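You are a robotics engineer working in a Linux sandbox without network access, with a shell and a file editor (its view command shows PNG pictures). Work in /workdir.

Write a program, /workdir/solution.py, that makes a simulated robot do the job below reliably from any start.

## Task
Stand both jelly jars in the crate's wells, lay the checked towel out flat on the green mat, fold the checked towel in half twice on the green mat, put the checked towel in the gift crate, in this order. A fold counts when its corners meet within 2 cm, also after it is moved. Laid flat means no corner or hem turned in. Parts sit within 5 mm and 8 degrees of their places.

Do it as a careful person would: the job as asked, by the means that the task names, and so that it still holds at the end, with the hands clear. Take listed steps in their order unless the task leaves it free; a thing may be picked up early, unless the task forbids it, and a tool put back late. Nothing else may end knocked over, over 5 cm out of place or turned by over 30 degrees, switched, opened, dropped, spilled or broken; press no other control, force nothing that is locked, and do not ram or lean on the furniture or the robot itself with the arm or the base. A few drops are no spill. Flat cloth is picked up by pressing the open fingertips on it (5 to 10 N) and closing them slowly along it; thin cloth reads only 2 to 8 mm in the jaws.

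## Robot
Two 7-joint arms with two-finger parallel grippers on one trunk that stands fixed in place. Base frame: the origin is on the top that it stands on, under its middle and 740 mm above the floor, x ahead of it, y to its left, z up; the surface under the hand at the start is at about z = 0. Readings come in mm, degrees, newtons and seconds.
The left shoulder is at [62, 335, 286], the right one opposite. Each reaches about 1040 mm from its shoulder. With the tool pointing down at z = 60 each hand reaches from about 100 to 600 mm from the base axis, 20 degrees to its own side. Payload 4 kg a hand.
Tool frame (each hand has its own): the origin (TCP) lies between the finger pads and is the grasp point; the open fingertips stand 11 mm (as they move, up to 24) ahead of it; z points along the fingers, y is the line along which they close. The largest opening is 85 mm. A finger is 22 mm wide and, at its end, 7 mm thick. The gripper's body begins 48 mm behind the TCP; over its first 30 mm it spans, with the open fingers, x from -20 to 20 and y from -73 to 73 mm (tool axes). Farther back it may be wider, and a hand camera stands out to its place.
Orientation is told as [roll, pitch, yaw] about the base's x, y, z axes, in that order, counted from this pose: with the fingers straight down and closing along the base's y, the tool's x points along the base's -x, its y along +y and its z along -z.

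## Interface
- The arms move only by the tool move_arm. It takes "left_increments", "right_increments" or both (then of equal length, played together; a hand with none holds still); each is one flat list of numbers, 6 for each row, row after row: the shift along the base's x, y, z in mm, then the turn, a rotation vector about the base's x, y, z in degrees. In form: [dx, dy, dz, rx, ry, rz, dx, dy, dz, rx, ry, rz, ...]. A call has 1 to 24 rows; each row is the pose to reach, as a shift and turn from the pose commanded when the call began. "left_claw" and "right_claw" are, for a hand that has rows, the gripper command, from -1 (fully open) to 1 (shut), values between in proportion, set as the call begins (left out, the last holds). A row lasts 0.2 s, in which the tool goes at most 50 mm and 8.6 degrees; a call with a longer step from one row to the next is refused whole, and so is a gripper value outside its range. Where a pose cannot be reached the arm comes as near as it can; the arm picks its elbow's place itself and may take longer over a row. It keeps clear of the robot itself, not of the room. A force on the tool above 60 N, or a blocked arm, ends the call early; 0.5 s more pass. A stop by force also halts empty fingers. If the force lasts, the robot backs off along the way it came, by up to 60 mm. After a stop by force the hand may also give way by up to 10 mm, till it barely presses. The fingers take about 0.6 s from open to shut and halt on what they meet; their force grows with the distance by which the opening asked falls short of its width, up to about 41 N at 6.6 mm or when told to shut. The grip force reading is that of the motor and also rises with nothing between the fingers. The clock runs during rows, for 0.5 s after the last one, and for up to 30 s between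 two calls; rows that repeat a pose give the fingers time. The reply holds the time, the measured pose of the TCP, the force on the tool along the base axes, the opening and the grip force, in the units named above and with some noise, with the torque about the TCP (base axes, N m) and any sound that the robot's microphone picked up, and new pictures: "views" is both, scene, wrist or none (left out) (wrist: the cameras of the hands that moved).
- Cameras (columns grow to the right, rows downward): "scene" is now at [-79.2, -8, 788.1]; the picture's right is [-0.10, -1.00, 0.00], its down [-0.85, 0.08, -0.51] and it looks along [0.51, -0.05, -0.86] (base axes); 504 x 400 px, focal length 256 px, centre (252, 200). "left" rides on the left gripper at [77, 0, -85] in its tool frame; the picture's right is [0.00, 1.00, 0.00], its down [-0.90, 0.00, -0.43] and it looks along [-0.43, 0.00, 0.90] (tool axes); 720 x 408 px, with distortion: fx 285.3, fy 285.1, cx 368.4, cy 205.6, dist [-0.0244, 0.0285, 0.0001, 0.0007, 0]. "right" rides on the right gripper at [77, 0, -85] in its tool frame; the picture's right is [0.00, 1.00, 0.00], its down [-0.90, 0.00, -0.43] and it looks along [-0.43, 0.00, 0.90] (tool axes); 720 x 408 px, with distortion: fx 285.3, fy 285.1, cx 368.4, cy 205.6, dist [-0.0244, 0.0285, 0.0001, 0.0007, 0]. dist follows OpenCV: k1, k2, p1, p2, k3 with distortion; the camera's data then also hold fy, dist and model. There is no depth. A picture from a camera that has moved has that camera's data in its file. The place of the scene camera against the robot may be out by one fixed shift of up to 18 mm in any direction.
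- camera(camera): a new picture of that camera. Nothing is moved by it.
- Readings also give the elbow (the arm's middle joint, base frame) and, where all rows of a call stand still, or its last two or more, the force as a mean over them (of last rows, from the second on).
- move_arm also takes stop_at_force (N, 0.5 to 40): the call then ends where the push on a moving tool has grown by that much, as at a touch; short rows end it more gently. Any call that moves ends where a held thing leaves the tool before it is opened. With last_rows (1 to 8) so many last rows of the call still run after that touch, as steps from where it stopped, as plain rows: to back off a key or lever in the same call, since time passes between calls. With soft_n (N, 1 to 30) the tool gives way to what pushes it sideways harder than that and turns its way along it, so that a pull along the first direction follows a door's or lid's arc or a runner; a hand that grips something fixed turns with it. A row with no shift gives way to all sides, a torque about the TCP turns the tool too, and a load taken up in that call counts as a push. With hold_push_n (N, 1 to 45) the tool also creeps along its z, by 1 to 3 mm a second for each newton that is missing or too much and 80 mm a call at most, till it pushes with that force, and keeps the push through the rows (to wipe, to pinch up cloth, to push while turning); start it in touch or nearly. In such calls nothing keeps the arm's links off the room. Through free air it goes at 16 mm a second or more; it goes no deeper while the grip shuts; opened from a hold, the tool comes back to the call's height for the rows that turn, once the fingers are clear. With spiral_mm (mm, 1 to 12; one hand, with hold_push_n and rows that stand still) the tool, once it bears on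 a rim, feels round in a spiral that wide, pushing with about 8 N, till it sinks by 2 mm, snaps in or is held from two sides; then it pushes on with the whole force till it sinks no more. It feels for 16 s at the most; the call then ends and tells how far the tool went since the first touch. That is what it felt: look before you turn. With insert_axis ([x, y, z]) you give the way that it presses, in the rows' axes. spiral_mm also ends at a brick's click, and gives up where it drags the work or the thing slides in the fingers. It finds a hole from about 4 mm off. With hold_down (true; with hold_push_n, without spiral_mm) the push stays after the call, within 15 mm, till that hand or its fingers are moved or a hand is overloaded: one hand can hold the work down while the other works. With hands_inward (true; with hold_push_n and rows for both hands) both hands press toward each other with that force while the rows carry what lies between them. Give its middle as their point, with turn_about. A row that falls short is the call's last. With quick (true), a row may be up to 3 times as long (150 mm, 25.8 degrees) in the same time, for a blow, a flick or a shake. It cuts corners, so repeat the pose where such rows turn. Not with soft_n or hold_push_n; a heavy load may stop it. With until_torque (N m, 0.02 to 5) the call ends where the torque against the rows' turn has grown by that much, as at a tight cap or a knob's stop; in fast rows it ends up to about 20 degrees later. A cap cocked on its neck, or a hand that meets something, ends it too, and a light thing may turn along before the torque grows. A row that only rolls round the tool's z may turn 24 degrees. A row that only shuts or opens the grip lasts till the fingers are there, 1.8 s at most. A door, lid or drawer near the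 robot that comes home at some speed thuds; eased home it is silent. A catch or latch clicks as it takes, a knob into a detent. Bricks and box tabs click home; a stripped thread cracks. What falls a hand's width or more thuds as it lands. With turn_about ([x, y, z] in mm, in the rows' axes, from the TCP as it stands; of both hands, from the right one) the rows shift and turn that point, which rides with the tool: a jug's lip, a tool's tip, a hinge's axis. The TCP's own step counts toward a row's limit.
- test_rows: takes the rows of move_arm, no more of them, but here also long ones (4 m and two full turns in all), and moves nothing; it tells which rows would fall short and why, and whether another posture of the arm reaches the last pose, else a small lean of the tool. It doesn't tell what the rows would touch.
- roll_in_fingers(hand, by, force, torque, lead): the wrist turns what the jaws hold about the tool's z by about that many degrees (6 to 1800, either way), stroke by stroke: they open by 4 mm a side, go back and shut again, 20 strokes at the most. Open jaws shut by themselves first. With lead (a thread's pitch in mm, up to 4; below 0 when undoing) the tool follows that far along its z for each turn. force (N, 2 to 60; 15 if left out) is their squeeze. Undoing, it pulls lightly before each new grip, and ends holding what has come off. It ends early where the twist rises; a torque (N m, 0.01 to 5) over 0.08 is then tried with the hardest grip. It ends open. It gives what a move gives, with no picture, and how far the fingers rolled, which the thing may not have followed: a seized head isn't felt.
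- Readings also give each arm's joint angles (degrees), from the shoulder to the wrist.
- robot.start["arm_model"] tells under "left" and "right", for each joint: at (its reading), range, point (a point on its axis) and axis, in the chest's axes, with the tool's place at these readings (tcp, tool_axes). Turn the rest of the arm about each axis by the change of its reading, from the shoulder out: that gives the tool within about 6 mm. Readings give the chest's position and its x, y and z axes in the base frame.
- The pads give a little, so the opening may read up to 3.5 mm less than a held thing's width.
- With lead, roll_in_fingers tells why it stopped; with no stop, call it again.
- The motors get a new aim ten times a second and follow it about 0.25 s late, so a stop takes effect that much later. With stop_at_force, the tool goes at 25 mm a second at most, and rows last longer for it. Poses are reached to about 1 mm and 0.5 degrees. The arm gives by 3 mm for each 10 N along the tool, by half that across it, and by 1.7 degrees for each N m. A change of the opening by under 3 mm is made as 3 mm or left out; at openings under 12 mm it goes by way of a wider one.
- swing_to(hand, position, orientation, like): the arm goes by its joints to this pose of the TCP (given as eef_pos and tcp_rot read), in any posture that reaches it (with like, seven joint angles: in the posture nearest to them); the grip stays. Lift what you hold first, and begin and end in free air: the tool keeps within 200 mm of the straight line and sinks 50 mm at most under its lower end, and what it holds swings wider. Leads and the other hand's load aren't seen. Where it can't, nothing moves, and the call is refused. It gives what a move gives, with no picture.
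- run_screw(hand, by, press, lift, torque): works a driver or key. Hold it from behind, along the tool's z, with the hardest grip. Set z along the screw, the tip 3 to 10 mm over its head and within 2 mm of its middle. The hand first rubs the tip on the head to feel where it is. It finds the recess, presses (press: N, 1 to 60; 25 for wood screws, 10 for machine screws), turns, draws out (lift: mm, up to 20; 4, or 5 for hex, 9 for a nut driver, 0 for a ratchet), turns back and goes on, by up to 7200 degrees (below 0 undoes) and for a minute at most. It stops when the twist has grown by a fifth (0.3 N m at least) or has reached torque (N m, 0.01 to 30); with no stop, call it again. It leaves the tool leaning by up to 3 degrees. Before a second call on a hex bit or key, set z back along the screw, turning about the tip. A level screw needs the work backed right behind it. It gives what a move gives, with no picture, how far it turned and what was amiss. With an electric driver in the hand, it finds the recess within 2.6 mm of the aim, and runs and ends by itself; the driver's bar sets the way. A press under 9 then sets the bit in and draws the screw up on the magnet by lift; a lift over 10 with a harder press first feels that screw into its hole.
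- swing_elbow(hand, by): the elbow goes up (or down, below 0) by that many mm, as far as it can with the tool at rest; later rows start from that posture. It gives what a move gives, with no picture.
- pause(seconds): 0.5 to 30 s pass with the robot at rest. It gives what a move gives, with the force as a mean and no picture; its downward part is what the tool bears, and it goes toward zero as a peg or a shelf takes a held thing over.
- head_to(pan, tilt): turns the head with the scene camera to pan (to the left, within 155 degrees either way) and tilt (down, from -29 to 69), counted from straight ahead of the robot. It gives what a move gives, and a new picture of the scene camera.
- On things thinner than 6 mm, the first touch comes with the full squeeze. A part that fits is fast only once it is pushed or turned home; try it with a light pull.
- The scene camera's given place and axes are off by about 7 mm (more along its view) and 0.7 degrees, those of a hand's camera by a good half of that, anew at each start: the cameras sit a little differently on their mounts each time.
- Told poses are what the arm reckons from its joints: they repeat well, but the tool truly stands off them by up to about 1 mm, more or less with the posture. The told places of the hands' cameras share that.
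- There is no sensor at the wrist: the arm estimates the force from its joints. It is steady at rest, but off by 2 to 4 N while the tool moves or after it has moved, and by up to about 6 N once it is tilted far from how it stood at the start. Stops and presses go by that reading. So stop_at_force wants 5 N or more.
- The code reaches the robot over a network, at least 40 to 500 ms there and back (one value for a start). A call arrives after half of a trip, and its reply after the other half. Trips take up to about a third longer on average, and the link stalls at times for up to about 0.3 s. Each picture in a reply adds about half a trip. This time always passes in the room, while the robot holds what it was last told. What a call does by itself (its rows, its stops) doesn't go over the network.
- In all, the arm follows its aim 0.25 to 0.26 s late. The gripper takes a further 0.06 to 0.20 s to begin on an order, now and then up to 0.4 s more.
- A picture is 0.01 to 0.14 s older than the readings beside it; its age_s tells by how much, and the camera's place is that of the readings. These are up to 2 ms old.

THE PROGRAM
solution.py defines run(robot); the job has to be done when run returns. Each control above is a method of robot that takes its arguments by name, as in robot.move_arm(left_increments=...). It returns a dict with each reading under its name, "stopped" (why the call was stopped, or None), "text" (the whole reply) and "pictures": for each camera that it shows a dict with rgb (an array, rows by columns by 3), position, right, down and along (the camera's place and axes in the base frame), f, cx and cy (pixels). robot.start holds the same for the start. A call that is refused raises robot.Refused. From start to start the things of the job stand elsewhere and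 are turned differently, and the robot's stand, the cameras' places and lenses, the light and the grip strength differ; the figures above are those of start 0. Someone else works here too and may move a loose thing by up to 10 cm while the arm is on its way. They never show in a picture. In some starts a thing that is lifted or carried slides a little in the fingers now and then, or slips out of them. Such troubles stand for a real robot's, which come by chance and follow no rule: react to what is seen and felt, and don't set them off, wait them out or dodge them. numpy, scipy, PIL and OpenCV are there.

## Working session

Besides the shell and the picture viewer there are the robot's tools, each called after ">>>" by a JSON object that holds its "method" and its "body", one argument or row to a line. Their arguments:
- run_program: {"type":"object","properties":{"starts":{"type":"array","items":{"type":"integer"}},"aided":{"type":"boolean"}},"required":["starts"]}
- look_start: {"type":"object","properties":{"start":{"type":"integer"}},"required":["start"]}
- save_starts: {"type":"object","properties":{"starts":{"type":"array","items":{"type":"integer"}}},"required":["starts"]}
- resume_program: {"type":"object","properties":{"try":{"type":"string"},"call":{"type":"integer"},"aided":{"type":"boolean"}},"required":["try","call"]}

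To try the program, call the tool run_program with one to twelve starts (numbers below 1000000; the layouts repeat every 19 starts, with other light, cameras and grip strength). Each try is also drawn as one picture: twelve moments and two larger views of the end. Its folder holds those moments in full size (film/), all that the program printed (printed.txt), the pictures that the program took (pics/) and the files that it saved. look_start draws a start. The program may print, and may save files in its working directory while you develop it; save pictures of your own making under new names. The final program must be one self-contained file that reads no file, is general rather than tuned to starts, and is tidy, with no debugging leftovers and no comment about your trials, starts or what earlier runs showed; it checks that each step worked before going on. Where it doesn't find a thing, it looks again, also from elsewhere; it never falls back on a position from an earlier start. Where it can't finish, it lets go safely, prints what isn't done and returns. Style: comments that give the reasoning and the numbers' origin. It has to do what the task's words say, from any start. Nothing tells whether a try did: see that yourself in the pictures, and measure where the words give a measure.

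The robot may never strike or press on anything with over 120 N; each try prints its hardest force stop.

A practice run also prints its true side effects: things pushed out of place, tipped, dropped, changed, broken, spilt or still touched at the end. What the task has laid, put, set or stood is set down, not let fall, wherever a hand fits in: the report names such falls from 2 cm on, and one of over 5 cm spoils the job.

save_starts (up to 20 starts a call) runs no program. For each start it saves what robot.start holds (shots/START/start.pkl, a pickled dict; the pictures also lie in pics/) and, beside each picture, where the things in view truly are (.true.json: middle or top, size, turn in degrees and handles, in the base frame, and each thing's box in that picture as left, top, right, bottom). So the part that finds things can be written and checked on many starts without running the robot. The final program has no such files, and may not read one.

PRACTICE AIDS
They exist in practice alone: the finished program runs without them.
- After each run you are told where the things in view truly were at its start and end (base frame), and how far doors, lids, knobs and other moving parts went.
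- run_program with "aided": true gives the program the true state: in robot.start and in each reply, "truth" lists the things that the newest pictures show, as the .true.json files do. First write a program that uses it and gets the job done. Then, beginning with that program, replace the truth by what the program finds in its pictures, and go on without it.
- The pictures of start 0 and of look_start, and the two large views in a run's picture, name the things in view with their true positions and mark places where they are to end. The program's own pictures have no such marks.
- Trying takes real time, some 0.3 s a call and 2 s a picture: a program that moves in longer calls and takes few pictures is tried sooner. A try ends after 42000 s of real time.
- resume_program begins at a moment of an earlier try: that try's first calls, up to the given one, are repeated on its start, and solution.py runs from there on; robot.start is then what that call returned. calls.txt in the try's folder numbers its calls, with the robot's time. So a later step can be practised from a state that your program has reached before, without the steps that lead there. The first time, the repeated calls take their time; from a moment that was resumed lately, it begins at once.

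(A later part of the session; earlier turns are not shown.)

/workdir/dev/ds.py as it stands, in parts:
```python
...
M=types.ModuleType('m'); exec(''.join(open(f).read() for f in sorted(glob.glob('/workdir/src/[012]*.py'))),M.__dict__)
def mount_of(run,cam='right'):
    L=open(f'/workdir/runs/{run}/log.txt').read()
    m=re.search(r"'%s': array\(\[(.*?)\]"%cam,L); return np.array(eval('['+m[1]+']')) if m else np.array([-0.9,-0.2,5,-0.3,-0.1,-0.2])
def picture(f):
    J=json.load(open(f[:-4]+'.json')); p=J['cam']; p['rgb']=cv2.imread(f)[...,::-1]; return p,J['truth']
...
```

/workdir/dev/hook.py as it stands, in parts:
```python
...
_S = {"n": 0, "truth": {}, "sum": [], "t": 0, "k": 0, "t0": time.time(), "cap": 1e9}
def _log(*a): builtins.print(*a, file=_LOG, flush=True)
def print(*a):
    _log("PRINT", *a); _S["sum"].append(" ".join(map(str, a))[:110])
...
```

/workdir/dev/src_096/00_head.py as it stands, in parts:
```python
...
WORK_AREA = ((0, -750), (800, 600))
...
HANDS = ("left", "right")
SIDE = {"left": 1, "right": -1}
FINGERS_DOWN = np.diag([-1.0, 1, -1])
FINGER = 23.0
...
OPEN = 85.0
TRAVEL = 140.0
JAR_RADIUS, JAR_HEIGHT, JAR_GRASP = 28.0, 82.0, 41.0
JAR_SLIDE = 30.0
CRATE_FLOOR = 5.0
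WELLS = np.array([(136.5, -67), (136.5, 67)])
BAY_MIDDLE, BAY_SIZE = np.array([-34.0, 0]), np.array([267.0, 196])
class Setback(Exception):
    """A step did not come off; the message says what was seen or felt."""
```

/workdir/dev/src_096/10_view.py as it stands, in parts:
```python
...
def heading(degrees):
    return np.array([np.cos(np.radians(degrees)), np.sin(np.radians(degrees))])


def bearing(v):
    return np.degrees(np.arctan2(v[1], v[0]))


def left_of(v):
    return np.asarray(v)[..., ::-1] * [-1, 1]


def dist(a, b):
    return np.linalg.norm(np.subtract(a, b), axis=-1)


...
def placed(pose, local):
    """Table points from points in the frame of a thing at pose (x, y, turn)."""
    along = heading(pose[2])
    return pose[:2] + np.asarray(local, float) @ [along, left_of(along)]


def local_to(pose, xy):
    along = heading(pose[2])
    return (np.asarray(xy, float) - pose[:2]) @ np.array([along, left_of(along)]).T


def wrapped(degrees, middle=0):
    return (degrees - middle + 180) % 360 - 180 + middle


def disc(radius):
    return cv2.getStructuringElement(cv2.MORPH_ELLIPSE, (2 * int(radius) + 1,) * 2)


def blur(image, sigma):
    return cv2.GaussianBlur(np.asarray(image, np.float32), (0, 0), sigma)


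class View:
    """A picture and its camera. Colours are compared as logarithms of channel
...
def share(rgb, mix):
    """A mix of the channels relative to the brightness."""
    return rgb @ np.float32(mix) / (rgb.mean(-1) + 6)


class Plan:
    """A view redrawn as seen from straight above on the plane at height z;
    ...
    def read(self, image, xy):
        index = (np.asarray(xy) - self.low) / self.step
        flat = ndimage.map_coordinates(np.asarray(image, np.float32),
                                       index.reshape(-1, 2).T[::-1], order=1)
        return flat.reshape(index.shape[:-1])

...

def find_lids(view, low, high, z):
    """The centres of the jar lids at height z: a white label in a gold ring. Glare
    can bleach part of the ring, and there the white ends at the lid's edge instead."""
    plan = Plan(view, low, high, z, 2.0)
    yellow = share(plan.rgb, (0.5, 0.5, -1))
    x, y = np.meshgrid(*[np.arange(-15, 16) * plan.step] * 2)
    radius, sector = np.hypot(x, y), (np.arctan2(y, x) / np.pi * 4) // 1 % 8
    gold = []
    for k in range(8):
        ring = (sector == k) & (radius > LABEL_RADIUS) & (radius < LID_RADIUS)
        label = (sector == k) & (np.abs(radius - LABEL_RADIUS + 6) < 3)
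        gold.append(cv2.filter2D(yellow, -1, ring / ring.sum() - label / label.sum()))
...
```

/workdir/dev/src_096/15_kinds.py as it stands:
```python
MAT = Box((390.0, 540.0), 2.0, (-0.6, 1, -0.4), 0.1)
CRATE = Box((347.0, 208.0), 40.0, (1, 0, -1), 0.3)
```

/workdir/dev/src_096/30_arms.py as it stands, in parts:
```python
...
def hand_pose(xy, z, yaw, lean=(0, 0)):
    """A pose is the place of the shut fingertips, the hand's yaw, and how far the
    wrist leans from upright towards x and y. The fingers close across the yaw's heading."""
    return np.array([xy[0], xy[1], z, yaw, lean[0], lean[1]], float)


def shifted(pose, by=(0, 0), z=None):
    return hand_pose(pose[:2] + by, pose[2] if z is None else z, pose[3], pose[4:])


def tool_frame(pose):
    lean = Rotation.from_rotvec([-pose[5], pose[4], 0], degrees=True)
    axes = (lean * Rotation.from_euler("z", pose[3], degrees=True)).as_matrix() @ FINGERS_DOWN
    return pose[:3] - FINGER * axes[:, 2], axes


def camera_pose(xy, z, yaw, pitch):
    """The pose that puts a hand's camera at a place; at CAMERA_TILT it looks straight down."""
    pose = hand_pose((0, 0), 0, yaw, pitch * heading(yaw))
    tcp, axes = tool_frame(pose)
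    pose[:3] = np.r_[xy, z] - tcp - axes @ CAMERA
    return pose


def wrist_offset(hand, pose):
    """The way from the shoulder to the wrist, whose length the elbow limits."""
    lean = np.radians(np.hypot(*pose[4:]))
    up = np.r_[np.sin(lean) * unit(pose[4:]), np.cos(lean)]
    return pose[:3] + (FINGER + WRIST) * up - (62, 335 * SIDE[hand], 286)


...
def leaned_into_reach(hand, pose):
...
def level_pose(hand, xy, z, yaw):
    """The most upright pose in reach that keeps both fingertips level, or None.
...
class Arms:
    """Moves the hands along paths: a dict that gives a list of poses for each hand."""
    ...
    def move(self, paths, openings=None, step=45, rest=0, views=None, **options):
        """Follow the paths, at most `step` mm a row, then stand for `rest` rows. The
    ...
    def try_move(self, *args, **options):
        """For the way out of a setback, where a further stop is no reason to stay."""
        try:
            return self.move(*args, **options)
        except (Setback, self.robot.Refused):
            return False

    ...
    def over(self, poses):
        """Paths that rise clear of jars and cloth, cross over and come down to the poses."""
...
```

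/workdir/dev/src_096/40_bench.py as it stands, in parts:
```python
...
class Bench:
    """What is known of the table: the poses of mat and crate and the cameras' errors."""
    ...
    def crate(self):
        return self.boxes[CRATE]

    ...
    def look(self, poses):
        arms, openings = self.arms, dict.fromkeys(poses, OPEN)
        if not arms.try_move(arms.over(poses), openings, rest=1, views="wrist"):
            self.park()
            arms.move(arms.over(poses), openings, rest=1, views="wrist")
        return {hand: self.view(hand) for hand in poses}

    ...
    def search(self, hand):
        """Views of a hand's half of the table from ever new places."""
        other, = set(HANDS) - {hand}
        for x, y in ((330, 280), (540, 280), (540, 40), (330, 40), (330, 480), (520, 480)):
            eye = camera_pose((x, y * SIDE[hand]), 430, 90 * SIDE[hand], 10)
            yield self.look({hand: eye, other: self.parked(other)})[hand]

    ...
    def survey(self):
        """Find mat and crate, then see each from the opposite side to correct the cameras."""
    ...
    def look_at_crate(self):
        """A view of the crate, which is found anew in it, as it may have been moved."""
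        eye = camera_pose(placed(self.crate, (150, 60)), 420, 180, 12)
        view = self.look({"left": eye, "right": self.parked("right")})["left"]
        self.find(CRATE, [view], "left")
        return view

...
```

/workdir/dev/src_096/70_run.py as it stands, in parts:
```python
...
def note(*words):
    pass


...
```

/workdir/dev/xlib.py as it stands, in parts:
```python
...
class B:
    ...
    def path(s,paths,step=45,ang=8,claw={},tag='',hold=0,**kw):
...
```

View /tmp/m.png

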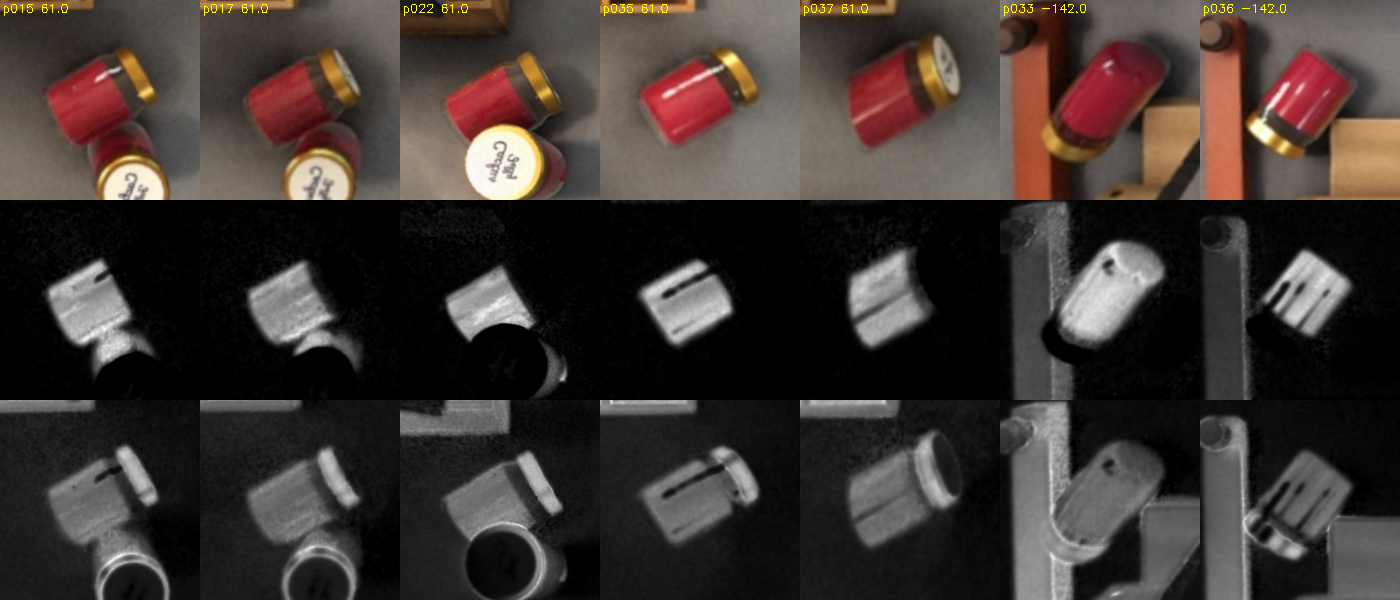

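```bash
cd /workdir; python3 - <<'E'
import re
def sub(path, old, new):
    s=open(path).read(); assert s.count(old)==1,(path,old,s.count(old)); open(path,'w').write(s.replace(old,new))
open('src/10_view.py','a').write('''
def find_fallen(view):
    """The poses of jars that lie on their sides: the middle of a patch of jelly, which is
    bluer than any other red here, and the bearing of that side of it which has the gold lid."""
    plan = Plan(view, *WORK_AREA, JAR_RADIUS + 8, 1.5)
    jelly = ((blur(share(plan.rgb, (0.5, -2, 1.5)), 1) > 0.4) & plan.seen).astype(np.uint8)
    # Closing bridges the streaks of glare on the glass.
    jelly = cv2.morphologyEx(cv2.morphologyEx(jelly, cv2.MORPH_OPEN, disc(1)), cv2.MORPH_CLOSE, disc(4))
    gold = share(plan.rgb, (0, 1, -1))
    band = np.stack(np.meshgrid(np.arange(-2, 3), np.arange(-16, 17, 2)), -1)
    poses = []
    for contour in cv2.findContours(jelly, cv2.RETR_EXTERNAL, cv2.CHAIN_APPROX_NONE)[0]:
        middle, size, turn = cv2.minAreaRect(np.float32(plan.low + contour * plan.step))
        if min(size) > 38 and max(size) < 100:
            ways = [np.r_[middle, turn + quarter] for quarter in range(0, 360, 90)]
            # Wood is golden too, but only the lid lies beyond a dark neck.
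            profiles = [[plan.read(gold, placed(way, band + (out, 0))).mean() for out in range(28, 62, 2)]
                        for way in ways]
            rises = (profiles - np.minimum.accumulate(profiles, 1)).max(1)
            poses.append(ways[rises.argmax()])
            DEBUG.append((size, rises))
    return poses

DEBUG = []
''')
E
cat > dev/tly.py <<'E'
import sys; sys.path.insert(0,'dev')
from ds import *
n=0
for pat in sys.argv[1:]:
  for f in sorted(glob.glob(f'runs/{pat}/p*_left.png')):
    p,T=picture(f); J=[t for t in T if 'jar' in t['name']]; ly=[t for t in J if t['tilt']>60]
    if not ly and 'all' not in os.environ: continue
    v=M.View(p,'left',mount_of(f.split('/')[1],'left')); M.DEBUG.clear()
    found=M.find_fallen(v); out=[]
    for pose,(size,r) in zip(found,M.DEBUG):
        t=min(J,key=lambda t:M.dist(t['centre'][:2],pose[:2])) if J else None
        if t is None or M.dist(t['centre'][:2],pose[:2])>60: out.append(f"FALSE {pose} {np.array(size)}"); continue
        if t['tilt']<60: out.append(f"standing d{M.dist(t['centre'][:2],pose[:2]):.0f}"); continue
        out.append(f"{M.local_to(pose,t['centre'][:2])} dir {pose[2]%360:.0f} (yaw {t['yaw']}) size {np.array(size)} rises {(r*100).round()} nadir {M.dist(v.place[:2],pose[:2]):.0f}")
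    if ly or out: print(f[5:-9],out)
E
python3 dev/tly.py '096_start27[89]'; all=1 python3 dev/tly.py '096_start2[68]*' | grep FALSE | head -20
```

```text
096_start278/p015_try_move ['[-10.  -10.2] dir 63 (yaw 61.0) size [75.8 53. ] rises [60.  5. 15. 50.] nadir 128']
096_start278/p016_try_move ['[-12.9  -8. ] dir 56 (yaw 61.0) size [89.  57.4] rises [59.  8. 16. 55.] nadir 176']
096_start278/p017_try_move ['[11.5 -7.3] dir 332 (yaw 61.0) size [66.6 53. ] rises [36.  5. 11. 56.] nadir 111']
096_start278/p018_try_move []
096_start278/p019_try_move []
096_start278/p020_try_move ['[  9.8 -23.2] dir 329 (yaw 61.0) size [95.4 70. ] rises [ 1.  8. 11. 18.] nadir 183']
096_start278/p021_try_move ['[ 9.4 -0.6] dir 329 (yaw 61.0) size [47.8 52.7] rises [ 4.  4.  1. 55.] nadir 128']
096_start278/p022_pick ['[13.3 -3. ] dir 330 (yaw 61.0) size [51.9 55.1] rises [14.  6.  1. 62.] nadir 117']
096_start278/p023_pick []
096_start278/p034_try_move ['[11.1  2.9] dir 331 (yaw 61.0) size [51.1 52.4] rises [ 5.  5.  4. 60.] nadir 116']
096_start278/p035_try_move ['[8.8 3.8] dir 330 (yaw 61.0) size [52.7 59.7] rises [ 5. 13.  5. 63.] nadir 158']
096_start278/p036_try_move ['[12.8  0.7] dir 331 (yaw 61.0) size [51.  55.8] rises [ 4.  8.  4. 60.] nadir 108']
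096_start278/p037_try_move ['[14.1  3.4] dir 343 (yaw 61.0) size [65.2 53.2] rises [ 8.  3. 10. 52.] nadir 323']
096_start278/p038_try_move ['[14.3  7.4] dir 333 (yaw 61.0) size [61.7 42.9] rises [ 9.  1. 13. 17.] nadir 339']
096_start278/p039_try_move ['[9.1 2.4] dir 326 (yaw 61.0) size [50.8 70.3] rises [ 4. 17.  6. 64.] nadir 187']
096_start278/p040_try_move ['[ 9.8 -1.7] dir 331 (yaw 61.0) size [52.4 55.1] rises [ 5.  8.  5. 61.] nadir 130']
096_start279/p031_try_move []
096_start279/p032_try_move ['[ 6.3 -2.8] dir 130 (yaw -142.0) size [48.7 71.9] rises [12. 57. 10. 12.] nadir 202']
096_start279/p033_try_move ['[ 8.9 -1.9] dir 133 (yaw -142.0) size [50.7 91. ] rises [17. 72. 22. 19.] nadir 337']
096_start279/p034_try_move []
096_start279/p035_try_move ['[11.1 -3.7] dir 128 (yaw -142.0) size [53.8 94.1] rises [15. 64. 12. 17.] nadir 429']
096_start279/p036_try_move ['[ 7.9 -0.5] dir 129 (yaw -142.0) size [48.3 56.9] rises [15. 37.  8.  9.] nadir 74']
096_start279/p037_try_move ['[ 9.1 -1.1] dir 134 (yaw -142.0) size [53.6 68.5] rises [17. 49. 21. 12.] nadir 261']
096_start284/p262_smooth_out ['FALSE [773.2   1.5 182.9] [55.7 66.7]']
```

```bash
cd /workdir; cat > src/50_jars.py <<'E'
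# ---------------------------------------------------------------- the jars

def round_fallen(xy, z, yaw, lean):
    """The pose that has the axis of a lying jar 15 mm up the pads, at this place."""
    pose = hand_pose(xy, z, yaw, lean)
    pose[:3] += 15 * tool_frame(pose)[1][:, 2]
    return pose


class Jars:
    """Stands the jars in the wells with the left hand."""

    def __init__(self, bench):
        self.bench, self.arms = bench, bench.arms

    def take_stock(self):
        """The numbers of the wells that have no jar in them, and the places of the
        loose jars that stand and of those that lie."""
        bench = self.bench
        first = bench.look_at_crate()
        wells = placed(bench.crate, WELLS)
        seated = find_lids(first, JAR_HEIGHT + CRATE_FLOOR)
        # A jar has 3 mm of play in its well; one that stands on the rim seems far further off.
        empty = [i for i, well in enumerate(wells) if all(dist(well, lid) > 7 for lid in seated)]
        filled = np.delete(wells, empty, 0)
        loose, fallen = [], []
        for view in itertools.chain([first], bench.search("left") if empty else []):
            loose += [lid for lid in find_lids(view, JAR_HEIGHT)
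                      if all(dist(lid, known) > 30 for known in [*filled, *loose])]
            if len(loose) >= len(empty):
                return empty, loose, []
            fallen += [pose[:2] for pose in find_fallen(view)]
        # Seen from the side, a standing jar shows its jelly too.
        return empty, loose, [place for place in fallen if all(dist(place, lid) > 40 for lid in [*filled, *loose])]

    def stand_both(self):
        for _ in range(10):
            empty, loose, fallen = self.take_stock()
            if not empty:
                return
            if not loose + fallen:
                break
            wells = placed(self.bench.crate, WELLS)
            jar = min(loose or fallen, key=lambda place: dist(place, wells[empty[0]]))
            others = [place for place in loose if place is not jar] + list(np.delete(wells, empty, 0))
            try:
                if loose:
                    self.pick(jar, others + fallen)
                    self.seat(empty[0], others + fallen)
                else:
                    self.stand_up(self.pick_fallen(jar), others)
            except Setback as setback:
                print("Trying a jar again:", setback)
            self.let_go()
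        raise Setback("a jar is not in its well")

    def grasp_pose(self, jar, others):
        """The hand faces the shoulder unless that brings a finger close to another jar."""
        facing = 180 + bearing(jar - SHOULDERS["left"][:2])
        options = []
        for yaw in (facing + np.array([0, -30, 30, -60, 60, -90, 90])).clip(40, 250):
            pose = level_pose("left", jar, JAR_GRASP, yaw)
            fingers = jar + np.outer([-55, 55], left_of(heading(yaw)))
            room = min([dist(fingers, other).min() for other in others] + [JAR_RADIUS + 35])
            if pose is not None:
                # It is the pads, not the leaning fingers' tips, that go round the jar's axis.
                pose[:2] += jar - tool_frame(pose)[0][:2]
                options.append((np.hypot(*pose[4:]) / 4 - room, len(options), pose))
        if not options:
            raise Setback("a jar is out of reach")
        return min(options)[2]

    def pick(self, jar, others):
        """Come down over the jar by stages and look at each, as it may have been moved."""
        arms = self.arms
        # The open tips stand 12 mm short of the shut ones, so at `close` they are 16 mm over the lid.
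        high, near, close = 260, 160, JAR_HEIGHT + 4
        height, dazzled = near, False
        for _ in range(9):
            pose = shifted(self.grasp_pose(jar, others), z=height)
            arms.move({"left": [pose]} if height == close else arms.over({"left": pose}),
                      {"left": OPEN}, rest=1, views="wrist")
            lids = [lid for lid in find_lids(self.bench.view("left"), JAR_HEIGHT) if dist(lid, jar) < 125
                    and all(dist(lid, other) > 25 for other in others)]
            if not lids:
                if height == high:
                    break
                # From close by, glare can hide the lid; the next look tells if it is still there.
                height, dazzled = (near, True) if height == close else (high, dazzled)
                continue
            lid = min(lids, key=lambda place: dist(place, jar))
            moved, jar = dist(lid, jar), lid
            if moved < 8 and (height == close or dazzled):
                return self.grasp(self.grasp_pose(jar, others))
            height = close if moved < 25 else near
        raise Setback("the jar is not where it was seen")

    def grasp(self, pose):
        self.arms.move({"left": [shifted(pose, z=JAR_HEIGHT + 2)]})
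        if not self.arms.move({"left": [pose]}, stop_at_force=12):
            raise Setback("the fingers met something on the way down")
        self.shut()

    def shut(self):
        self.arms.move({"left": []}, {"left": 0}, rest=3)
        self.check_grip()

    def holds(self):
        """The jaws read a little under the jar's width, and less round its lid."""
        return -7 < self.arms.width("left") - 2 * JAR_RADIUS < 3

    def check_grip(self):
        if not self.holds():
            raise Setback("the jar is not between the fingers")

    def clearance(self, start, end, others):
        """How high a jar is carried: over the crate's walls, or over a jar that is in the way."""
        crowded = any(dist(np.linspace(start, end, 40), other).min() < 85 for other in others)
        return (JAR_HEIGHT + CRATE_FLOOR if crowded else CRATE.height) + JAR_SLIDE

    def seat(self, number, others):
        arms, bench = self.arms, self.bench
        start, width = arms.pose("left"), arms.width("left")
        well = placed(bench.crate, WELLS[number])
        clearance = self.clearance(start[:2], well, others)

        def above(place, z):
            # The lean is kept, in the hand's own frame, so that the jar stays upright.
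            turn = 180 + bench.crate[2] - start[3]
            pivot = np.array([0, 0, turn])
            grip = placed(pivot, start[:2] - tool_frame(start)[0][:2])
            return hand_pose(place + grip, start[2] + z, start[3] + turn, placed(pivot, start[4:]))

        arms.move({"left": [shifted(start, z=start[2] + clearance)]}, step=30)
        self.check_grip()
        arms.move({"left": [above(well, clearance)]}, step=25)
        # The jaws centre the jar across the well, but along the fingers it may sit askew.
        for nudge in (0, -3.5, 3.5):
            self.check_grip()
            aim = well + nudge * heading(bench.crate[2])
            arms.move({"left": [above(aim, CRATE.height + JAR_SLIDE)]}, rest=1)
            arms.move({"left": [above(aim, CRATE_FLOOR - 8)]}, step=8, stop_at_force=8)
            # The jar is narrower at the top, so the jaws tell when it has slid down in them.
            slid = arms.width("left") < width - 1.5
            if arms.pose("left")[2] - start[2] < CRATE.height - (3 if slid else 17):
                return
            arms.move({"left": [above(aim, CRATE.height + JAR_SLIDE)]})
        arms.move({"left": [above(well, clearance), shifted(start, z=start[2] + clearance)]}, step=25)
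        raise Setback("the jar does not go into its well")

    def look_at_fallen(self, place):
        """The pose of a lying jar as seen from right above, once it has stopped rolling."""
        for _ in range(5):
            view = self.bench.look({"left": camera_pose(place, 300, 90, 10)})["left"]
            poses = [pose for pose in find_fallen(view) if dist(pose[:2], place) < 125]
            if not poses:
                break
            pose = min(poses, key=lambda pose: dist(pose[:2], place))
            if dist(pose[:2], place) < 4:
                return pose
            place = pose[:2]
        raise Setback("the jar does not lie where it was seen")

    def pick_fallen(self, place):
        """Take a lying jar from above. Returns by how much its lid's bearing differs from the hand's yaw."""
        arms, jar = self.arms, self.look_at_fallen(place)
        note("fallen", jar)
        yaw = min(wrapped(jar[2] + np.array([0, 180]), 130), key=lambda yaw: abs(yaw - 130))
        point, across = placed(jar, (FALLEN_GRASP - JELLY_MIDDLE, 0)), left_of(heading(yaw))
        lean = 1.2 * leaned_into_reach("left", hand_pose(point, 0, yaw))[4:]
        pose = round_fallen(point, JAR_RADIUS, yaw, lean)
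        # Jaws that are only a little wider than the jar cannot get round a crate wall with it.
        arms.move(arms.over({"left": shifted(pose, z=2 * JAR_RADIUS + 12)}), {"left": 2 * JAR_RADIUS + 8})
        for _ in range(3):
            arms.move({"left": [pose]}, step=10, stop_at_force=10)
            here = arms.pose("left")
            if here[2] < pose[2] + 5:
                self.shut()
                return wrapped(jar[2] - yaw)
            # A finger stands on what the jar has rolled against. The torque tells
            # which, and on its way off that thing the finger rolls the jar clear.
            note("torque", arms.reading["left_torque"], across)
            pose = shifted(pose, -20 * np.sign(left_of(arms.reading["left_torque"][:2]) @ across) * across)
            arms.move({"left": [shifted(here, z=here[2] + 6), shifted(pose, z=here[2] + 6)]}, step=6)
        raise Setback("the fingers cannot get round the jar")

    def stand_up(self, lid_from_yaw, others):
        """Lay the jar on the empty mat, grip it anew with the hand leaning over its lid,
        and lean as far the other way. Across the line from the shoulder the arm can do both."""
        arms, start = self.arms, self.arms.pose("left")
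        spot = placed(self.bench.mat, (120, 160))
        lid = bearing(spot - SHOULDERS["left"][:2]) + 90
        yaw = wrapped(lid - lid_from_yaw, 130)
        floor = MAT.height + JAR_RADIUS
        lying = round_fallen(spot, floor - 5, yaw, start[4:] @ heading(start[3]) * heading(yaw))
        high = start[2] + self.clearance(start[:2], spot, others)
        arms.move({"left": [shifted(start, z=high), shifted(lying, z=high), shifted(lying, z=lying[2] + 25)]}, step=25)
        self.check_grip()
        arms.move({"left": [lying]}, step=8, stop_at_force=8)
        arms.move({"left": []}, {"left": 72}, rest=2)
        over_lid = 45 * heading(lid)
        arms.move({"left": [round_fallen(spot, floor, yaw, lean) for lean in np.linspace(lying[4:], over_lid, 6)]})
        self.shut()
        # The jar's bottom rim swings 57 mm from the grip.
        arms.move({"left": [round_fallen(spot, MAT.height + 68, yaw, part * over_lid) for part in np.linspace(1, -1, 12)]},
                  step=15)
        self.check_grip()
        arms.move({"left": [round_fallen(spot, MAT.height + FALLEN_GRASP - 10, yaw, -over_lid)]}, step=8, stop_at_force=8)

    def let_go(self):
        """Stand a jar that is still held on whatever is below it, open, and rise."""
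        arms = self.arms
        if self.holds() and arms.pose("left")[2] > JAR_GRASP + CRATE_FLOOR + 3:
            arms.try_move({"left": [shifted(arms.pose("left"), z=JAR_GRASP - 4)]}, step=8, stop_at_force=8)
        arms.try_move({"left": []}, {"left": 78}, rest=2)
        arms.try_move({"left": [shifted(arms.pose("left"), z=TRAVEL)]})


E
python3 - <<'E'
def sub(path, old, new):
    s=open(path).read(); assert s.count(old)==1,(path,old,s.count(old)); open(path,'w').write(s.replace(old,new))
sub('src/10_view.py','def find_lids(view, low, high, z):','def find_lids(view, z):')
sub('src/10_view.py','plan = Plan(view, low, high, z, 2.0)','plan = Plan(view, *WORK_AREA, z, 2.0)')
sub('src/10_view.py','            DEBUG.append((size, rises))\n','')
sub('src/10_view.py','\nDEBUG = []\n','\n')
sub('src/00_head.py','JAR_SLIDE = 30.0\n','JAR_SLIDE = 30.0\nJELLY_MIDDLE, FALLEN_GRASP = 31.0, 49.0\n')
sub('src/00_head.py','FINGERS_DOWN =','SHOULDERS = {hand: np.array([62.0, 335 * SIDE[hand], 286]) for hand in HANDS}\nFINGERS_DOWN =')
sub('src/30_arms.py','(62, 335 * SIDE[hand], 286)','SHOULDERS[hand]')
E
cat > dev/j1.py <<'E'
# lay one jar on its side somewhere, then let the program recover
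CASES = {  # layout: (place relative to the crate, bearing of the fall)
 0: ((270, 20), 0), 1: ((-20, 136), 0), 2: ((-60, 0), 60), 3: ((-80, 150), 200), 4: ((230, -60), 250), 5: ((250, 130), 130),
 7: ((60, 139), 180), 8: ((260, 60), 300), 10: ((207, -20), 90), 11: ((20, 170), 270), 14: ((280, 0), 180), 16: ((0, -60), 180), 9: ((270, 100), 100)}
def setup(k):
    _S["cap"] = 1500; _S["layout"] = k
def _run(robot):
    bench = Bench(Arms(robot)); jars = Jars(bench); arms = bench.arms
    bench.survey()
    rel, fall = CASES[_S["layout"]]
    empty, loose, _ = jars.take_stock()
    jars.pick(loose[0], loose[1:]); jars.seat(0, loose[1:]); jars.let_go()
    empty, loose, _ = jars.take_stock()
    jars.pick(loose[0], [])
    start = arms.pose("left")
    yaw = min(wrapped(fall + np.array([0, 180]), 130), key=lambda y: abs(y - 130))
    spot = placed(bench.crate, rel); floor = 5 * (abs(rel[1]) < 90 and rel[0] < 100)
    own = start[4:] @ heading(start[3]) * heading(yaw)
    up = hand_pose(spot, 160, yaw, own); tilt = own + 44 * heading(fall)
    arms.try_move({"left": [shifted(start, z=160), up, hand_pose(spot, 120, yaw, tilt), hand_pose(spot, 70, yaw, tilt)]}, step=30)
    arms.try_move({"left": [hand_pose(spot, 35, yaw, tilt)]}, step=10, stop_at_force=8)
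    arms.try_move({"left": []}, {"left": 85}, rest=1)
    arms.try_move({"left": [shifted(arms.pose("left"), z=160)]})
    show = Jars.take_stock
    def take_stock(self):
        r = show(self)
        J = [(t["centre"], t["tilt"], t["yaw"]) for t in arms.reading.get("truth") or [] if "jar" in t["name"]]
        _log("STOCK", r, J); _S["sum"].append(f"stock {len(r[0])},{len(r[1])},{len(r[2])}")
        return r
    Jars.take_stock = take_stock
    try: jars.stand_both()
    except Setback as s: print("Not done", s)
E
dev/build.sh dev/j1.py
```

```text
2059 solution.py
```

>>> {"method": "run_program", "body": {
  "starts": [0,1,2,3,4,5,7,8,10,11,14,16],
  "aided": true
}}

```text
start 0: the program ran to its end; ended at 173 s after 63 calls; force stops 0; side effects: none; picture: runs/097_start0/film.png
truly, at the start (base frame, mm): cactus jelly jar middle [569.0, 264.0, 41.0], turned -40.0 degrees; cactus jelly jar middle [441.0, 357.0, 41.0], turned 64.0 degrees; checked towel middle [578.0, -309.0, 25.0], its own corners [[684.0, -408.0, 25.0], [593.0, -399.0, 1.0], [488.0, -209.0, 1.0], [617.0, -369.0, 46.0]], 19% lying open; green mat top [285.0, -220.0, 2.0], turned 90.0 degrees; gift crate top [269.0, 185.0, 5.0], turned 90.0 degrees; gift crate middle [303.0, 185.0, 20.0], turned 90.0 degrees
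truly, at the end (base frame, mm): cactus jelly jar middle [441.0, 251.0, 46.0], turned 57.0 degrees; cactus jelly jar middle [438.0, 117.0, 46.0], turned 56.0 degrees; checked towel middle [578.0, -309.0, 25.0], its own corners [[684.0, -408.0, 25.0], [593.0, -399.0, 1.0], [488.0, -209.0, 1.0], [617.0, -369.0, 46.0]], 19% lying open; green mat top [285.0, -220.0, 2.0], turned 90.0 degrees; gift crate top [269.0, 185.0, 5.0], turned 90.0 degrees; gift crate middle [303.0, 185.0, 20.0], turned 90.0 degrees; press lid middle [347.0, 565.0, 21.0], turned 90.0 degrees
stock 1,0,4 | stock 1,1,0 | stock 0,0,0 | sim 172s wall 432s

start 1: the program ran to its end; ended at 341 s after 111 calls; force stops 0; side effects: none; picture: runs/097_start1/film.png
truly, at the start (base frame, mm): cactus jelly jar middle [537.0, 324.0, 41.0], turned -132.0 degrees; cactus jelly jar middle [447.0, 370.0, 41.0], turned 177.0 degrees; checked towel middle [593.0, -257.0, 26.0], its own corners [[711.0, -332.0, 23.0], [637.0, -345.0, 1.0], [519.0, -190.0, 2.0], [674.0, -308.0, 37.0]], 19% lying open; green mat top [285.0, -220.0, 2.0], turned 90.0 degrees; gift crate top [269.0, 185.0, 5.0], turned 90.0 degrees; gift crate middle [303.0, 185.0, 20.0], turned 90.0 degrees
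truly, at the end (base frame, mm): cactus jelly jar middle [439.0, 119.0, 46.0], turned -131.0 degrees; cactus jelly jar middle [441.0, 253.0, 46.0], turned 34.0 degrees; checked towel middle [594.0, -257.0, 25.0], its own corners [[711.0, -333.0, 22.0], [637.0, -345.0, 1.0], [520.0, -188.0, 1.0], [674.0, -309.0, 36.0]], 19% lying open; green mat top [285.0, -220.0, 2.0], turned 90.0 degrees; gift crate top [269.0, 186.0, 5.0], turned 90.0 degrees; gift crate middle [303.0, 186.0, 20.0], turned 90.0 degrees; press lid middle [348.0, 565.0, 21.0], turned 90.0 degrees
stock 1,0,4 | stock 1,1,0 | Trying a jar again: stopped in row 7 (left hand): the held thing left the tool; the commanded pose is now the  | stock 1,0,1 | Trying a jar again: stopped in row 5 (left hand): the held thing left the tool; the commanded pose is now the  | stock 1,0,1 | stock 1,1,0 | stock 0,0,0 | sim 340s wall 875s

start 2: the program ran to its end; ended at 173 s after 67 calls; force stops 0; side effects: none; picture: runs/097_start2/film.png
truly, at the start (base frame, mm): cactus jelly jar middle [558.0, 366.0, 41.0], turned 148.0 degrees; cactus jelly jar middle [370.0, 410.0, 41.0], turned -112.0 degrees; checked towel middle [608.0, -293.0, 25.0], its own corners [[690.0, -415.0, 14.0], [601.0, -389.0, 12.0], [572.0, -209.0, 4.0], [649.0, -346.0, 46.0]], 19% lying open; green mat top [285.0, -220.0, 2.0], turned 90.0 degrees; gift crate top [269.0, 185.0, 5.0], turned 90.0 degrees; gift crate middle [303.0, 185.0, 20.0], turned 90.0 degrees
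truly, at the end (base frame, mm): cactus jelly jar middle [439.0, 119.0, 46.0], turned 146.0 degrees; cactus jelly jar middle [442.0, 253.0, 46.0], turned 138.0 degrees; checked towel middle [608.0, -293.0, 25.0], its own corners [[690.0, -415.0, 14.0], [601.0, -389.0, 12.0], [572.0, -209.0, 4.0], [649.0, -346.0, 46.0]], 19% lying open; green mat top [285.0, -220.0, 2.0], turned 90.0 degrees; gift crate top [269.0, 185.0, 5.0], turned 90.0 degrees; gift crate middle [303.0, 185.0, 20.0], turned 90.0 degrees; press lid middle [348.0, 565.0, 21.0], turned 90.0 degrees
stock 1,0,5 | stock 1,1,0 | stock 0,0,0 | sim 173s wall 433s

start 3: the program ran to its end; ended at 181 s after 65 calls; force stops 0; side effects: none; picture: runs/097_start3/film.png
truly, at the start (base frame, mm): cactus jelly jar middle [414.0, 348.0, 41.0], turned -21.0 degrees; cactus jelly jar middle [305.0, 411.0, 41.0], turned -103.0 degrees; checked towel middle [564.0, -214.0, 24.0], its own corners [[678.0, -309.0, 15.0], [581.0, -306.0, 11.0], [468.0, -123.0, 3.0], [620.0, -260.0, 58.0]], 20% lying open; green mat top [285.0, -220.0, 2.0], turned 90.0 degrees; gift crate top [269.0, 185.0, 5.0], turned 90.0 degrees; gift crate middle [303.0, 185.0, 20.0], turned 90.0 degrees
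truly, at the end (base frame, mm): cactus jelly jar middle [440.0, 119.0, 46.0], turned -23.0 degrees; cactus jelly jar middle [442.0, 253.0, 46.0], turned -124.0 degrees; checked towel middle [564.0, -214.0, 24.0], its own corners [[678.0, -309.0, 15.0], [581.0, -306.0, 11.0], [468.0, -123.0, 3.0], [620.0, -260.0, 58.0]], 20% lying open; green mat top [285.0, -220.0, 2.0], turned 90.0 degrees; gift crate top [269.0, 185.0, 5.0], turned 90.0 degrees; gift crate middle [303.0, 185.0, 20.0], turned 90.0 degrees; press lid middle [348.0, 565.0, 21.0], turned 90.0 degrees
stock 1,0,6 | stock 1,1,0 | stock 0,0,0 | sim 181s wall 450s

start 4: the program ran to its end; ended at 176 s after 65 calls; force stops 0; side effects: none; picture: runs/097_start4/film.png
truly, at the start (base frame, mm): cactus jelly jar middle [558.0, 291.0, 41.0], turned 145.0 degrees; cactus jelly jar middle [402.0, 381.0, 41.0], turned -11.0 degrees; checked towel middle [635.0, -311.0, 22.0], its own corners [[726.0, -433.0, 18.0], [639.0, -435.0, 1.0], [592.0, -214.0, 1.0], [697.0, -307.0, 3.0]], 21% lying open; green mat top [285.0, -270.0, 2.0], turned 90.0 degrees; gift crate top [269.0, 135.0, 5.0], turned 90.0 degrees; gift crate middle [303.0, 135.0, 20.0], turned 90.0 degrees
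truly, at the end (base frame, mm): cactus jelly jar middle [421.0, 58.0, 46.0], turned 168.0 degrees; cactus jelly jar middle [429.0, 194.0, 46.0], turned 122.0 degrees; checked towel middle [635.0, -311.0, 22.0], its own corners [[726.0, -433.0, 18.0], [639.0, -435.0, 1.0], [592.0, -214.0, 1.0], [697.0, -307.0, 3.0]], 21% lying open; green mat top [285.0, -270.0, 2.0], turned 90.0 degrees; gift crate top [254.0, 131.0, 5.0], turned 89.0 degrees; gift crate middle [288.0, 130.0, 20.0], turned 89.0 degrees
stock 1,0,7 | stock 1,1,0 | stock 0,0,0 | sim 176s wall 442s

start 5: the program ran to its end; ended at 71 s after 22 calls; force stops 0; side effects: none; picture: runs/097_start5/film.png
truly, at the start (base frame, mm): cactus jelly jar middle [276.0, 435.0, 41.0], turned -103.0 degrees; cactus jelly jar middle [405.0, 373.0, 41.0], turned 177.0 degrees; checked towel middle [578.0, -328.0, 23.0], its own corners [[662.0, -442.0, 20.0], [566.0, -426.0, 1.0], [465.0, -234.0, 9.0], [634.0, -407.0, 37.0]], 21% lying open; green mat top [285.0, -220.0, 2.0], turned 90.0 degrees; gift crate top [269.0, 185.0, 5.0], turned 90.0 degrees; gift crate middle [303.0, 185.0, 20.0], turned 90.0 degrees
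truly, at the end (base frame, mm): cactus jelly jar middle [276.0, 435.0, 41.0], turned -103.0 degrees; cactus jelly jar middle [438.0, 119.0, 46.0], turned 171.0 degrees; checked towel middle [578.0, -328.0, 23.0], its own corners [[662.0, -442.0, 20.0], [566.0, -426.0, 1.0], [465.0, -234.0, 9.0], [634.0, -407.0, 37.0]], 21% lying open; green mat top [285.0, -220.0, 2.0], turned 90.0 degrees; gift crate top [269.0, 185.0, 5.0], turned 90.0 degrees; press lever middle [190.0, 530.0, 25.0], turned 180.0 degrees; press lid middle [348.0, 565.0, 21.0], turned 90.0 degrees; gift crate middle [303.0, 185.0, 20.0], turned 90.0 degrees; press base middle [310.0, 780.0, 14.0], turned 90.0 degrees
<run_path>.Setback: the jar is not where it was seen | sim 71s wall 160s

start 7: the program ran to its end; ended at 104 s after 42 calls; force stops 0; side effects: none; picture: runs/097_start7/film.png
truly, at the start (base frame, mm): cactus jelly jar middle [473.0, 343.0, 41.0], turned 130.0 degrees; cactus jelly jar middle [281.0, 343.0, 41.0], turned -121.0 degrees; checked towel middle [612.0, -312.0, 19.0], its own corners [[735.0, -411.0, 16.0], [636.0, -414.0, 5.0], [522.0, -248.0, 1.0], [665.0, -242.0, 24.0]], 22% lying open; green mat top [285.0, -270.0, 2.0], turned 90.0 degrees; gift crate top [269.0, 135.0, 5.0], turned 90.0 degrees; gift crate middle [303.0, 135.0, 20.0], turned 90.0 degrees
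truly, at the end (base frame, mm): cactus jelly jar middle [439.0, 68.0, 46.0], turned 129.0 degrees; cactus jelly jar middle [440.0, 203.0, 46.0], turned -115.0 degrees; checked towel middle [612.0, -312.0, 19.0], its own corners [[735.0, -411.0, 16.0], [636.0, -414.0, 5.0], [522.0, -248.0, 1.0], [665.0, -242.0, 24.0]], 22% lying open; green mat top [285.0, -270.0, 2.0], turned 90.0 degrees; gift crate top [269.0, 135.0, 5.0], turned 90.0 degrees; gift crate middle [303.0, 135.0, 20.0], turned 90.0 degrees; press lid middle [348.0, 515.0, 21.0], turned 90.0 degrees
stock 1,1,0 | stock 0,0,0 | sim 104s wall 254s

start 8: the program ran to its end; ended at 525 s after 153 calls; force stops 0; side effects: none; picture: runs/097_start8/film.png
truly, at the start (base frame, mm): cactus jelly jar middle [602.0, 107.0, 41.0], turned -107.0 degrees; cactus jelly jar middle [385.0, 293.0, 41.0], turned -155.0 degrees; checked towel middle [609.0, -328.0, 17.0], its own corners [[696.0, -443.0, 1.0], [609.0, -446.0, 1.0], [575.0, -245.0, 1.0], [663.0, -223.0, 1.0]], 29% lying open; green mat top [285.0, -320.0, 2.0], turned 90.0 degrees; gift crate top [269.0, 85.0, 5.0], turned 90.0 degrees; gift crate middle [303.0, 85.0, 20.0], turned 90.0 degrees
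truly, at the end (base frame, mm): cactus jelly jar middle [549.0, 53.0, 28.0], turned -128.0 degrees; cactus jelly jar middle [442.0, 18.0, 46.0], turned -151.0 degrees; checked towel middle [609.0, -328.0, 17.0], its own corners [[696.0, -443.0, 1.0], [609.0, -446.0, 1.0], [575.0, -245.0, 1.0], [663.0, -223.0, 1.0]], 29% lying open; green mat top [285.0, -320.0, 2.0], turned 90.0 degrees; gift crate top [269.0, 85.0, 5.0], turned 90.0 degrees; gift crate middle [303.0, 85.0, 20.0], turned 90.0 degrees
stock 1,0,3 | Trying a jar again: the left hand fell short | stock 1,0,3 | Trying a jar again: the left hand fell short | stock 1,0,3 | Trying a jar again: the left hand fell short | stock 1,0,3 | Trying a jar again: the left hand fell short | stock 1,0,3 | Trying a jar again: the left hand fell short | stock 1,0,3 | Trying a jar again: the left hand fell short | stock 1,0,3 | Trying a jar again: the left hand fell short | stock 1,0,3 | Trying a jar again: the left hand fell short | stock 1,0,3 | Trying a jar again: the left hand fell short | stock 1,0,3 | Trying a jar again: the left hand fell short | Not done a jar is not in its well | sim 525s wall 1287s

start 10: the program ran to its end; ended at 197 s after 68 calls; force stops 0; side effects: gift jar1 broken; picture: runs/097_start10/film.png
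truly, at the start (base frame, mm): cactus jelly jar middle [503.0, 331.0, 41.0], turned -52.0 degrees; cactus jelly jar middle [343.0, 267.0, 41.0], turned 154.0 degrees; checked towel middle [579.0, -367.0, 21.0], its own corners [[683.0, -474.0, 15.0], [629.0, -474.0, 19.0], [497.0, -275.0, 1.0], [633.0, -388.0, 48.0]], 23% lying open; green mat top [285.0, -320.0, 2.0], turned 90.0 degrees; gift crate top [269.0, 85.0, 5.0], turned 90.0 degrees; gift crate middle [303.0, 85.0, 20.0], turned 90.0 degrees
truly, at the end (base frame, mm): cactus jelly jar middle [434.0, 21.0, 46.0], turned -50.0 degrees; checked towel middle [579.0, -367.0, 21.0], its own corners [[683.0, -474.0, 15.0], [629.0, -474.0, 19.0], [497.0, -275.0, 1.0], [633.0, -388.0, 48.0]], 23% lying open; green mat top [285.0, -320.0, 2.0], turned 90.0 degrees; gift crate top [266.0, 85.0, 5.0], turned 90.0 degrees; press lid middle [347.0, 465.0, 21.0], turned 90.0 degrees; press base middle [310.0, 680.0, 14.0], turned 90.0 degrees
stock 1,0,3 | Trying a jar again: the fingers cannot get round the jar | stock 1,0,3 | Trying a jar again: the left hand fell short | stock 1,0,0 | Not done a jar is not in its well | sim 197s wall 494s

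start 11: the program ran to its end; ended at 301 s after 111 calls; force stops 0; side effects: none; picture: runs/097_start11/film.png
truly, at the start (base frame, mm): cactus jelly jar middle [503.0, 233.0, 41.0], turned 82.0 degrees; cactus jelly jar middle [267.0, 314.0, 41.0], turned -141.0 degrees; checked towel middle [531.0, -277.0, 20.0], its own corners [[663.0, -339.0, 12.0], [572.0, -373.0, 1.0], [395.0, -270.0, 3.0], [617.0, -300.0, 25.0]], 23% lying open; green mat top [235.0, -270.0, 2.0], turned 90.0 degrees; gift crate top [219.0, 135.0, 5.0], turned 90.0 degrees; gift crate middle [253.0, 135.0, 20.0], turned 90.0 degrees
truly, at the end (base frame, mm): cactus jelly jar middle [391.0, 69.0, 46.0], turned 97.0 degrees; cactus jelly jar middle [390.0, 203.0, 46.0], turned 117.0 degrees; checked towel middle [531.0, -277.0, 20.0], its own corners [[663.0, -339.0, 12.0], [572.0, -373.0, 1.0], [395.0, -270.0, 3.0], [617.0, -300.0, 25.0]], 23% lying open; green mat top [235.0, -270.0, 2.0], turned 90.0 degrees; gift crate top [218.0, 133.0, 5.0], turned 90.0 degrees; gift crate middle [252.0, 133.0, 20.0], turned 90.0 degrees; press lid middle [298.0, 515.0, 21.0], turned 90.0 degrees
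stock 1,0,4 | Trying a jar again: the left hand fell short | stock 1,0,5 | Trying a jar again: the left hand fell short | stock 1,0,3 | Trying a jar again: the left hand fell short | stock 1,0,5 | stock 1,1,0 | stock 0,0,0 | sim 301s wall 774s

start 14: the program ran to its end; ended at 583 s after 178 calls; force stops 0; side effects: none; picture: runs/097_start14/film.png
truly, at the start (base frame, mm): cactus jelly jar middle [352.0, 363.0, 41.0], turned 134.0 degrees; cactus jelly jar middle [241.0, 369.0, 41.0], turned 99.0 degrees; checked towel middle [567.0, -307.0, 21.0], its own corners [[688.0, -391.0, 6.0], [610.0, -407.0, 1.0], [472.0, -226.0, 1.0], [613.0, -372.0, 38.0]], 21% lying open; green mat top [235.0, -270.0, 2.0], turned 90.0 degrees; gift crate top [219.0, 135.0, 5.0], turned 90.0 degrees; gift crate middle [253.0, 135.0, 20.0], turned 90.0 degrees
truly, at the end (base frame, mm): cactus jelly jar middle [387.0, 71.0, 46.0], turned 122.0 degrees; cactus jelly jar middle [506.0, 29.0, 28.0], turned -179.0 degrees; checked towel middle [567.0, -307.0, 21.0], its own corners [[688.0, -391.0, 6.0], [610.0, -407.0, 1.0], [472.0, -226.0, 1.0], [613.0, -372.0, 38.0]], 21% lying open; green mat top [235.0, -270.0, 2.0], turned 90.0 degrees; gift crate top [218.0, 135.0, 5.0], turned 90.0 degrees; gift crate middle [252.0, 135.0, 20.0], turned 90.0 degrees
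stock 1,0,3 | Trying a jar again: stopped in row 5 (left hand): the held thing left the tool; the commanded pose is now the  | stock 1,0,3 | Trying a jar again: the left hand fell short | stock 1,0,3 | Trying a jar again: the left hand fell short | stock 1,0,3 | Trying a jar again: the fingers cannot get round the jar | stock 1,0,3 | Trying a jar again: the fingers cannot get round the jar | stock 1,0,3 | Trying a jar again: the left hand fell short | stock 1,0,3 | Trying a jar again: the left hand fell short | stock 1,0,3 | Trying a jar again: the left hand fell short | stock 1,0,3 | Trying a jar again: the left hand fell short | stock 1,0,3 | Trying a jar again: the left hand fell short | Not done a jar is not in its well | sim 583s wall 1442s

start 16: the program ran to its end; ended at 200 s after 63 calls; force stops 0; side effects: none; picture: runs/097_start16/film.png
truly, at the start (base frame, mm): cactus jelly jar middle [236.0, 285.0, 41.0], turned 85.0 degrees; cactus jelly jar middle [469.0, 362.0, 41.0], turned 150.0 degrees; checked towel middle [536.0, -354.0, 20.0], its own corners [[625.0, -412.0, 1.0], [514.0, -468.0, 1.0], [469.0, -250.0, 1.0], [627.0, -359.0, 1.0]], 22% lying open; green mat top [235.0, -270.0, 2.0], turned 90.0 degrees; gift crate top [219.0, 135.0, 5.0], turned 90.0 degrees; gift crate middle [253.0, 135.0, 20.0], turned 90.0 degrees
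truly, at the end (base frame, mm): cactus jelly jar middle [390.0, 202.0, 46.0], turned 34.0 degrees; cactus jelly jar middle [389.0, 68.0, 46.0], turned 146.0 degrees; checked towel middle [536.0, -354.0, 20.0], its own corners [[625.0, -412.0, 1.0], [514.0, -468.0, 1.0], [469.0, -250.0, 1.0], [627.0, -359.0, 1.0]], 22% lying open; green mat top [235.0, -270.0, 2.0], turned 90.0 degrees; gift crate top [219.0, 135.0, 5.0], turned 90.0 degrees; gift crate middle [253.0, 135.0, 20.0], turned 90.0 degrees; press lid middle [298.0, 515.0, 21.0], turned 90.0 degrees
stock 1,0,2 | stock 1,1,0 | stock 0,0,0 | sim 199s wall 478s
```

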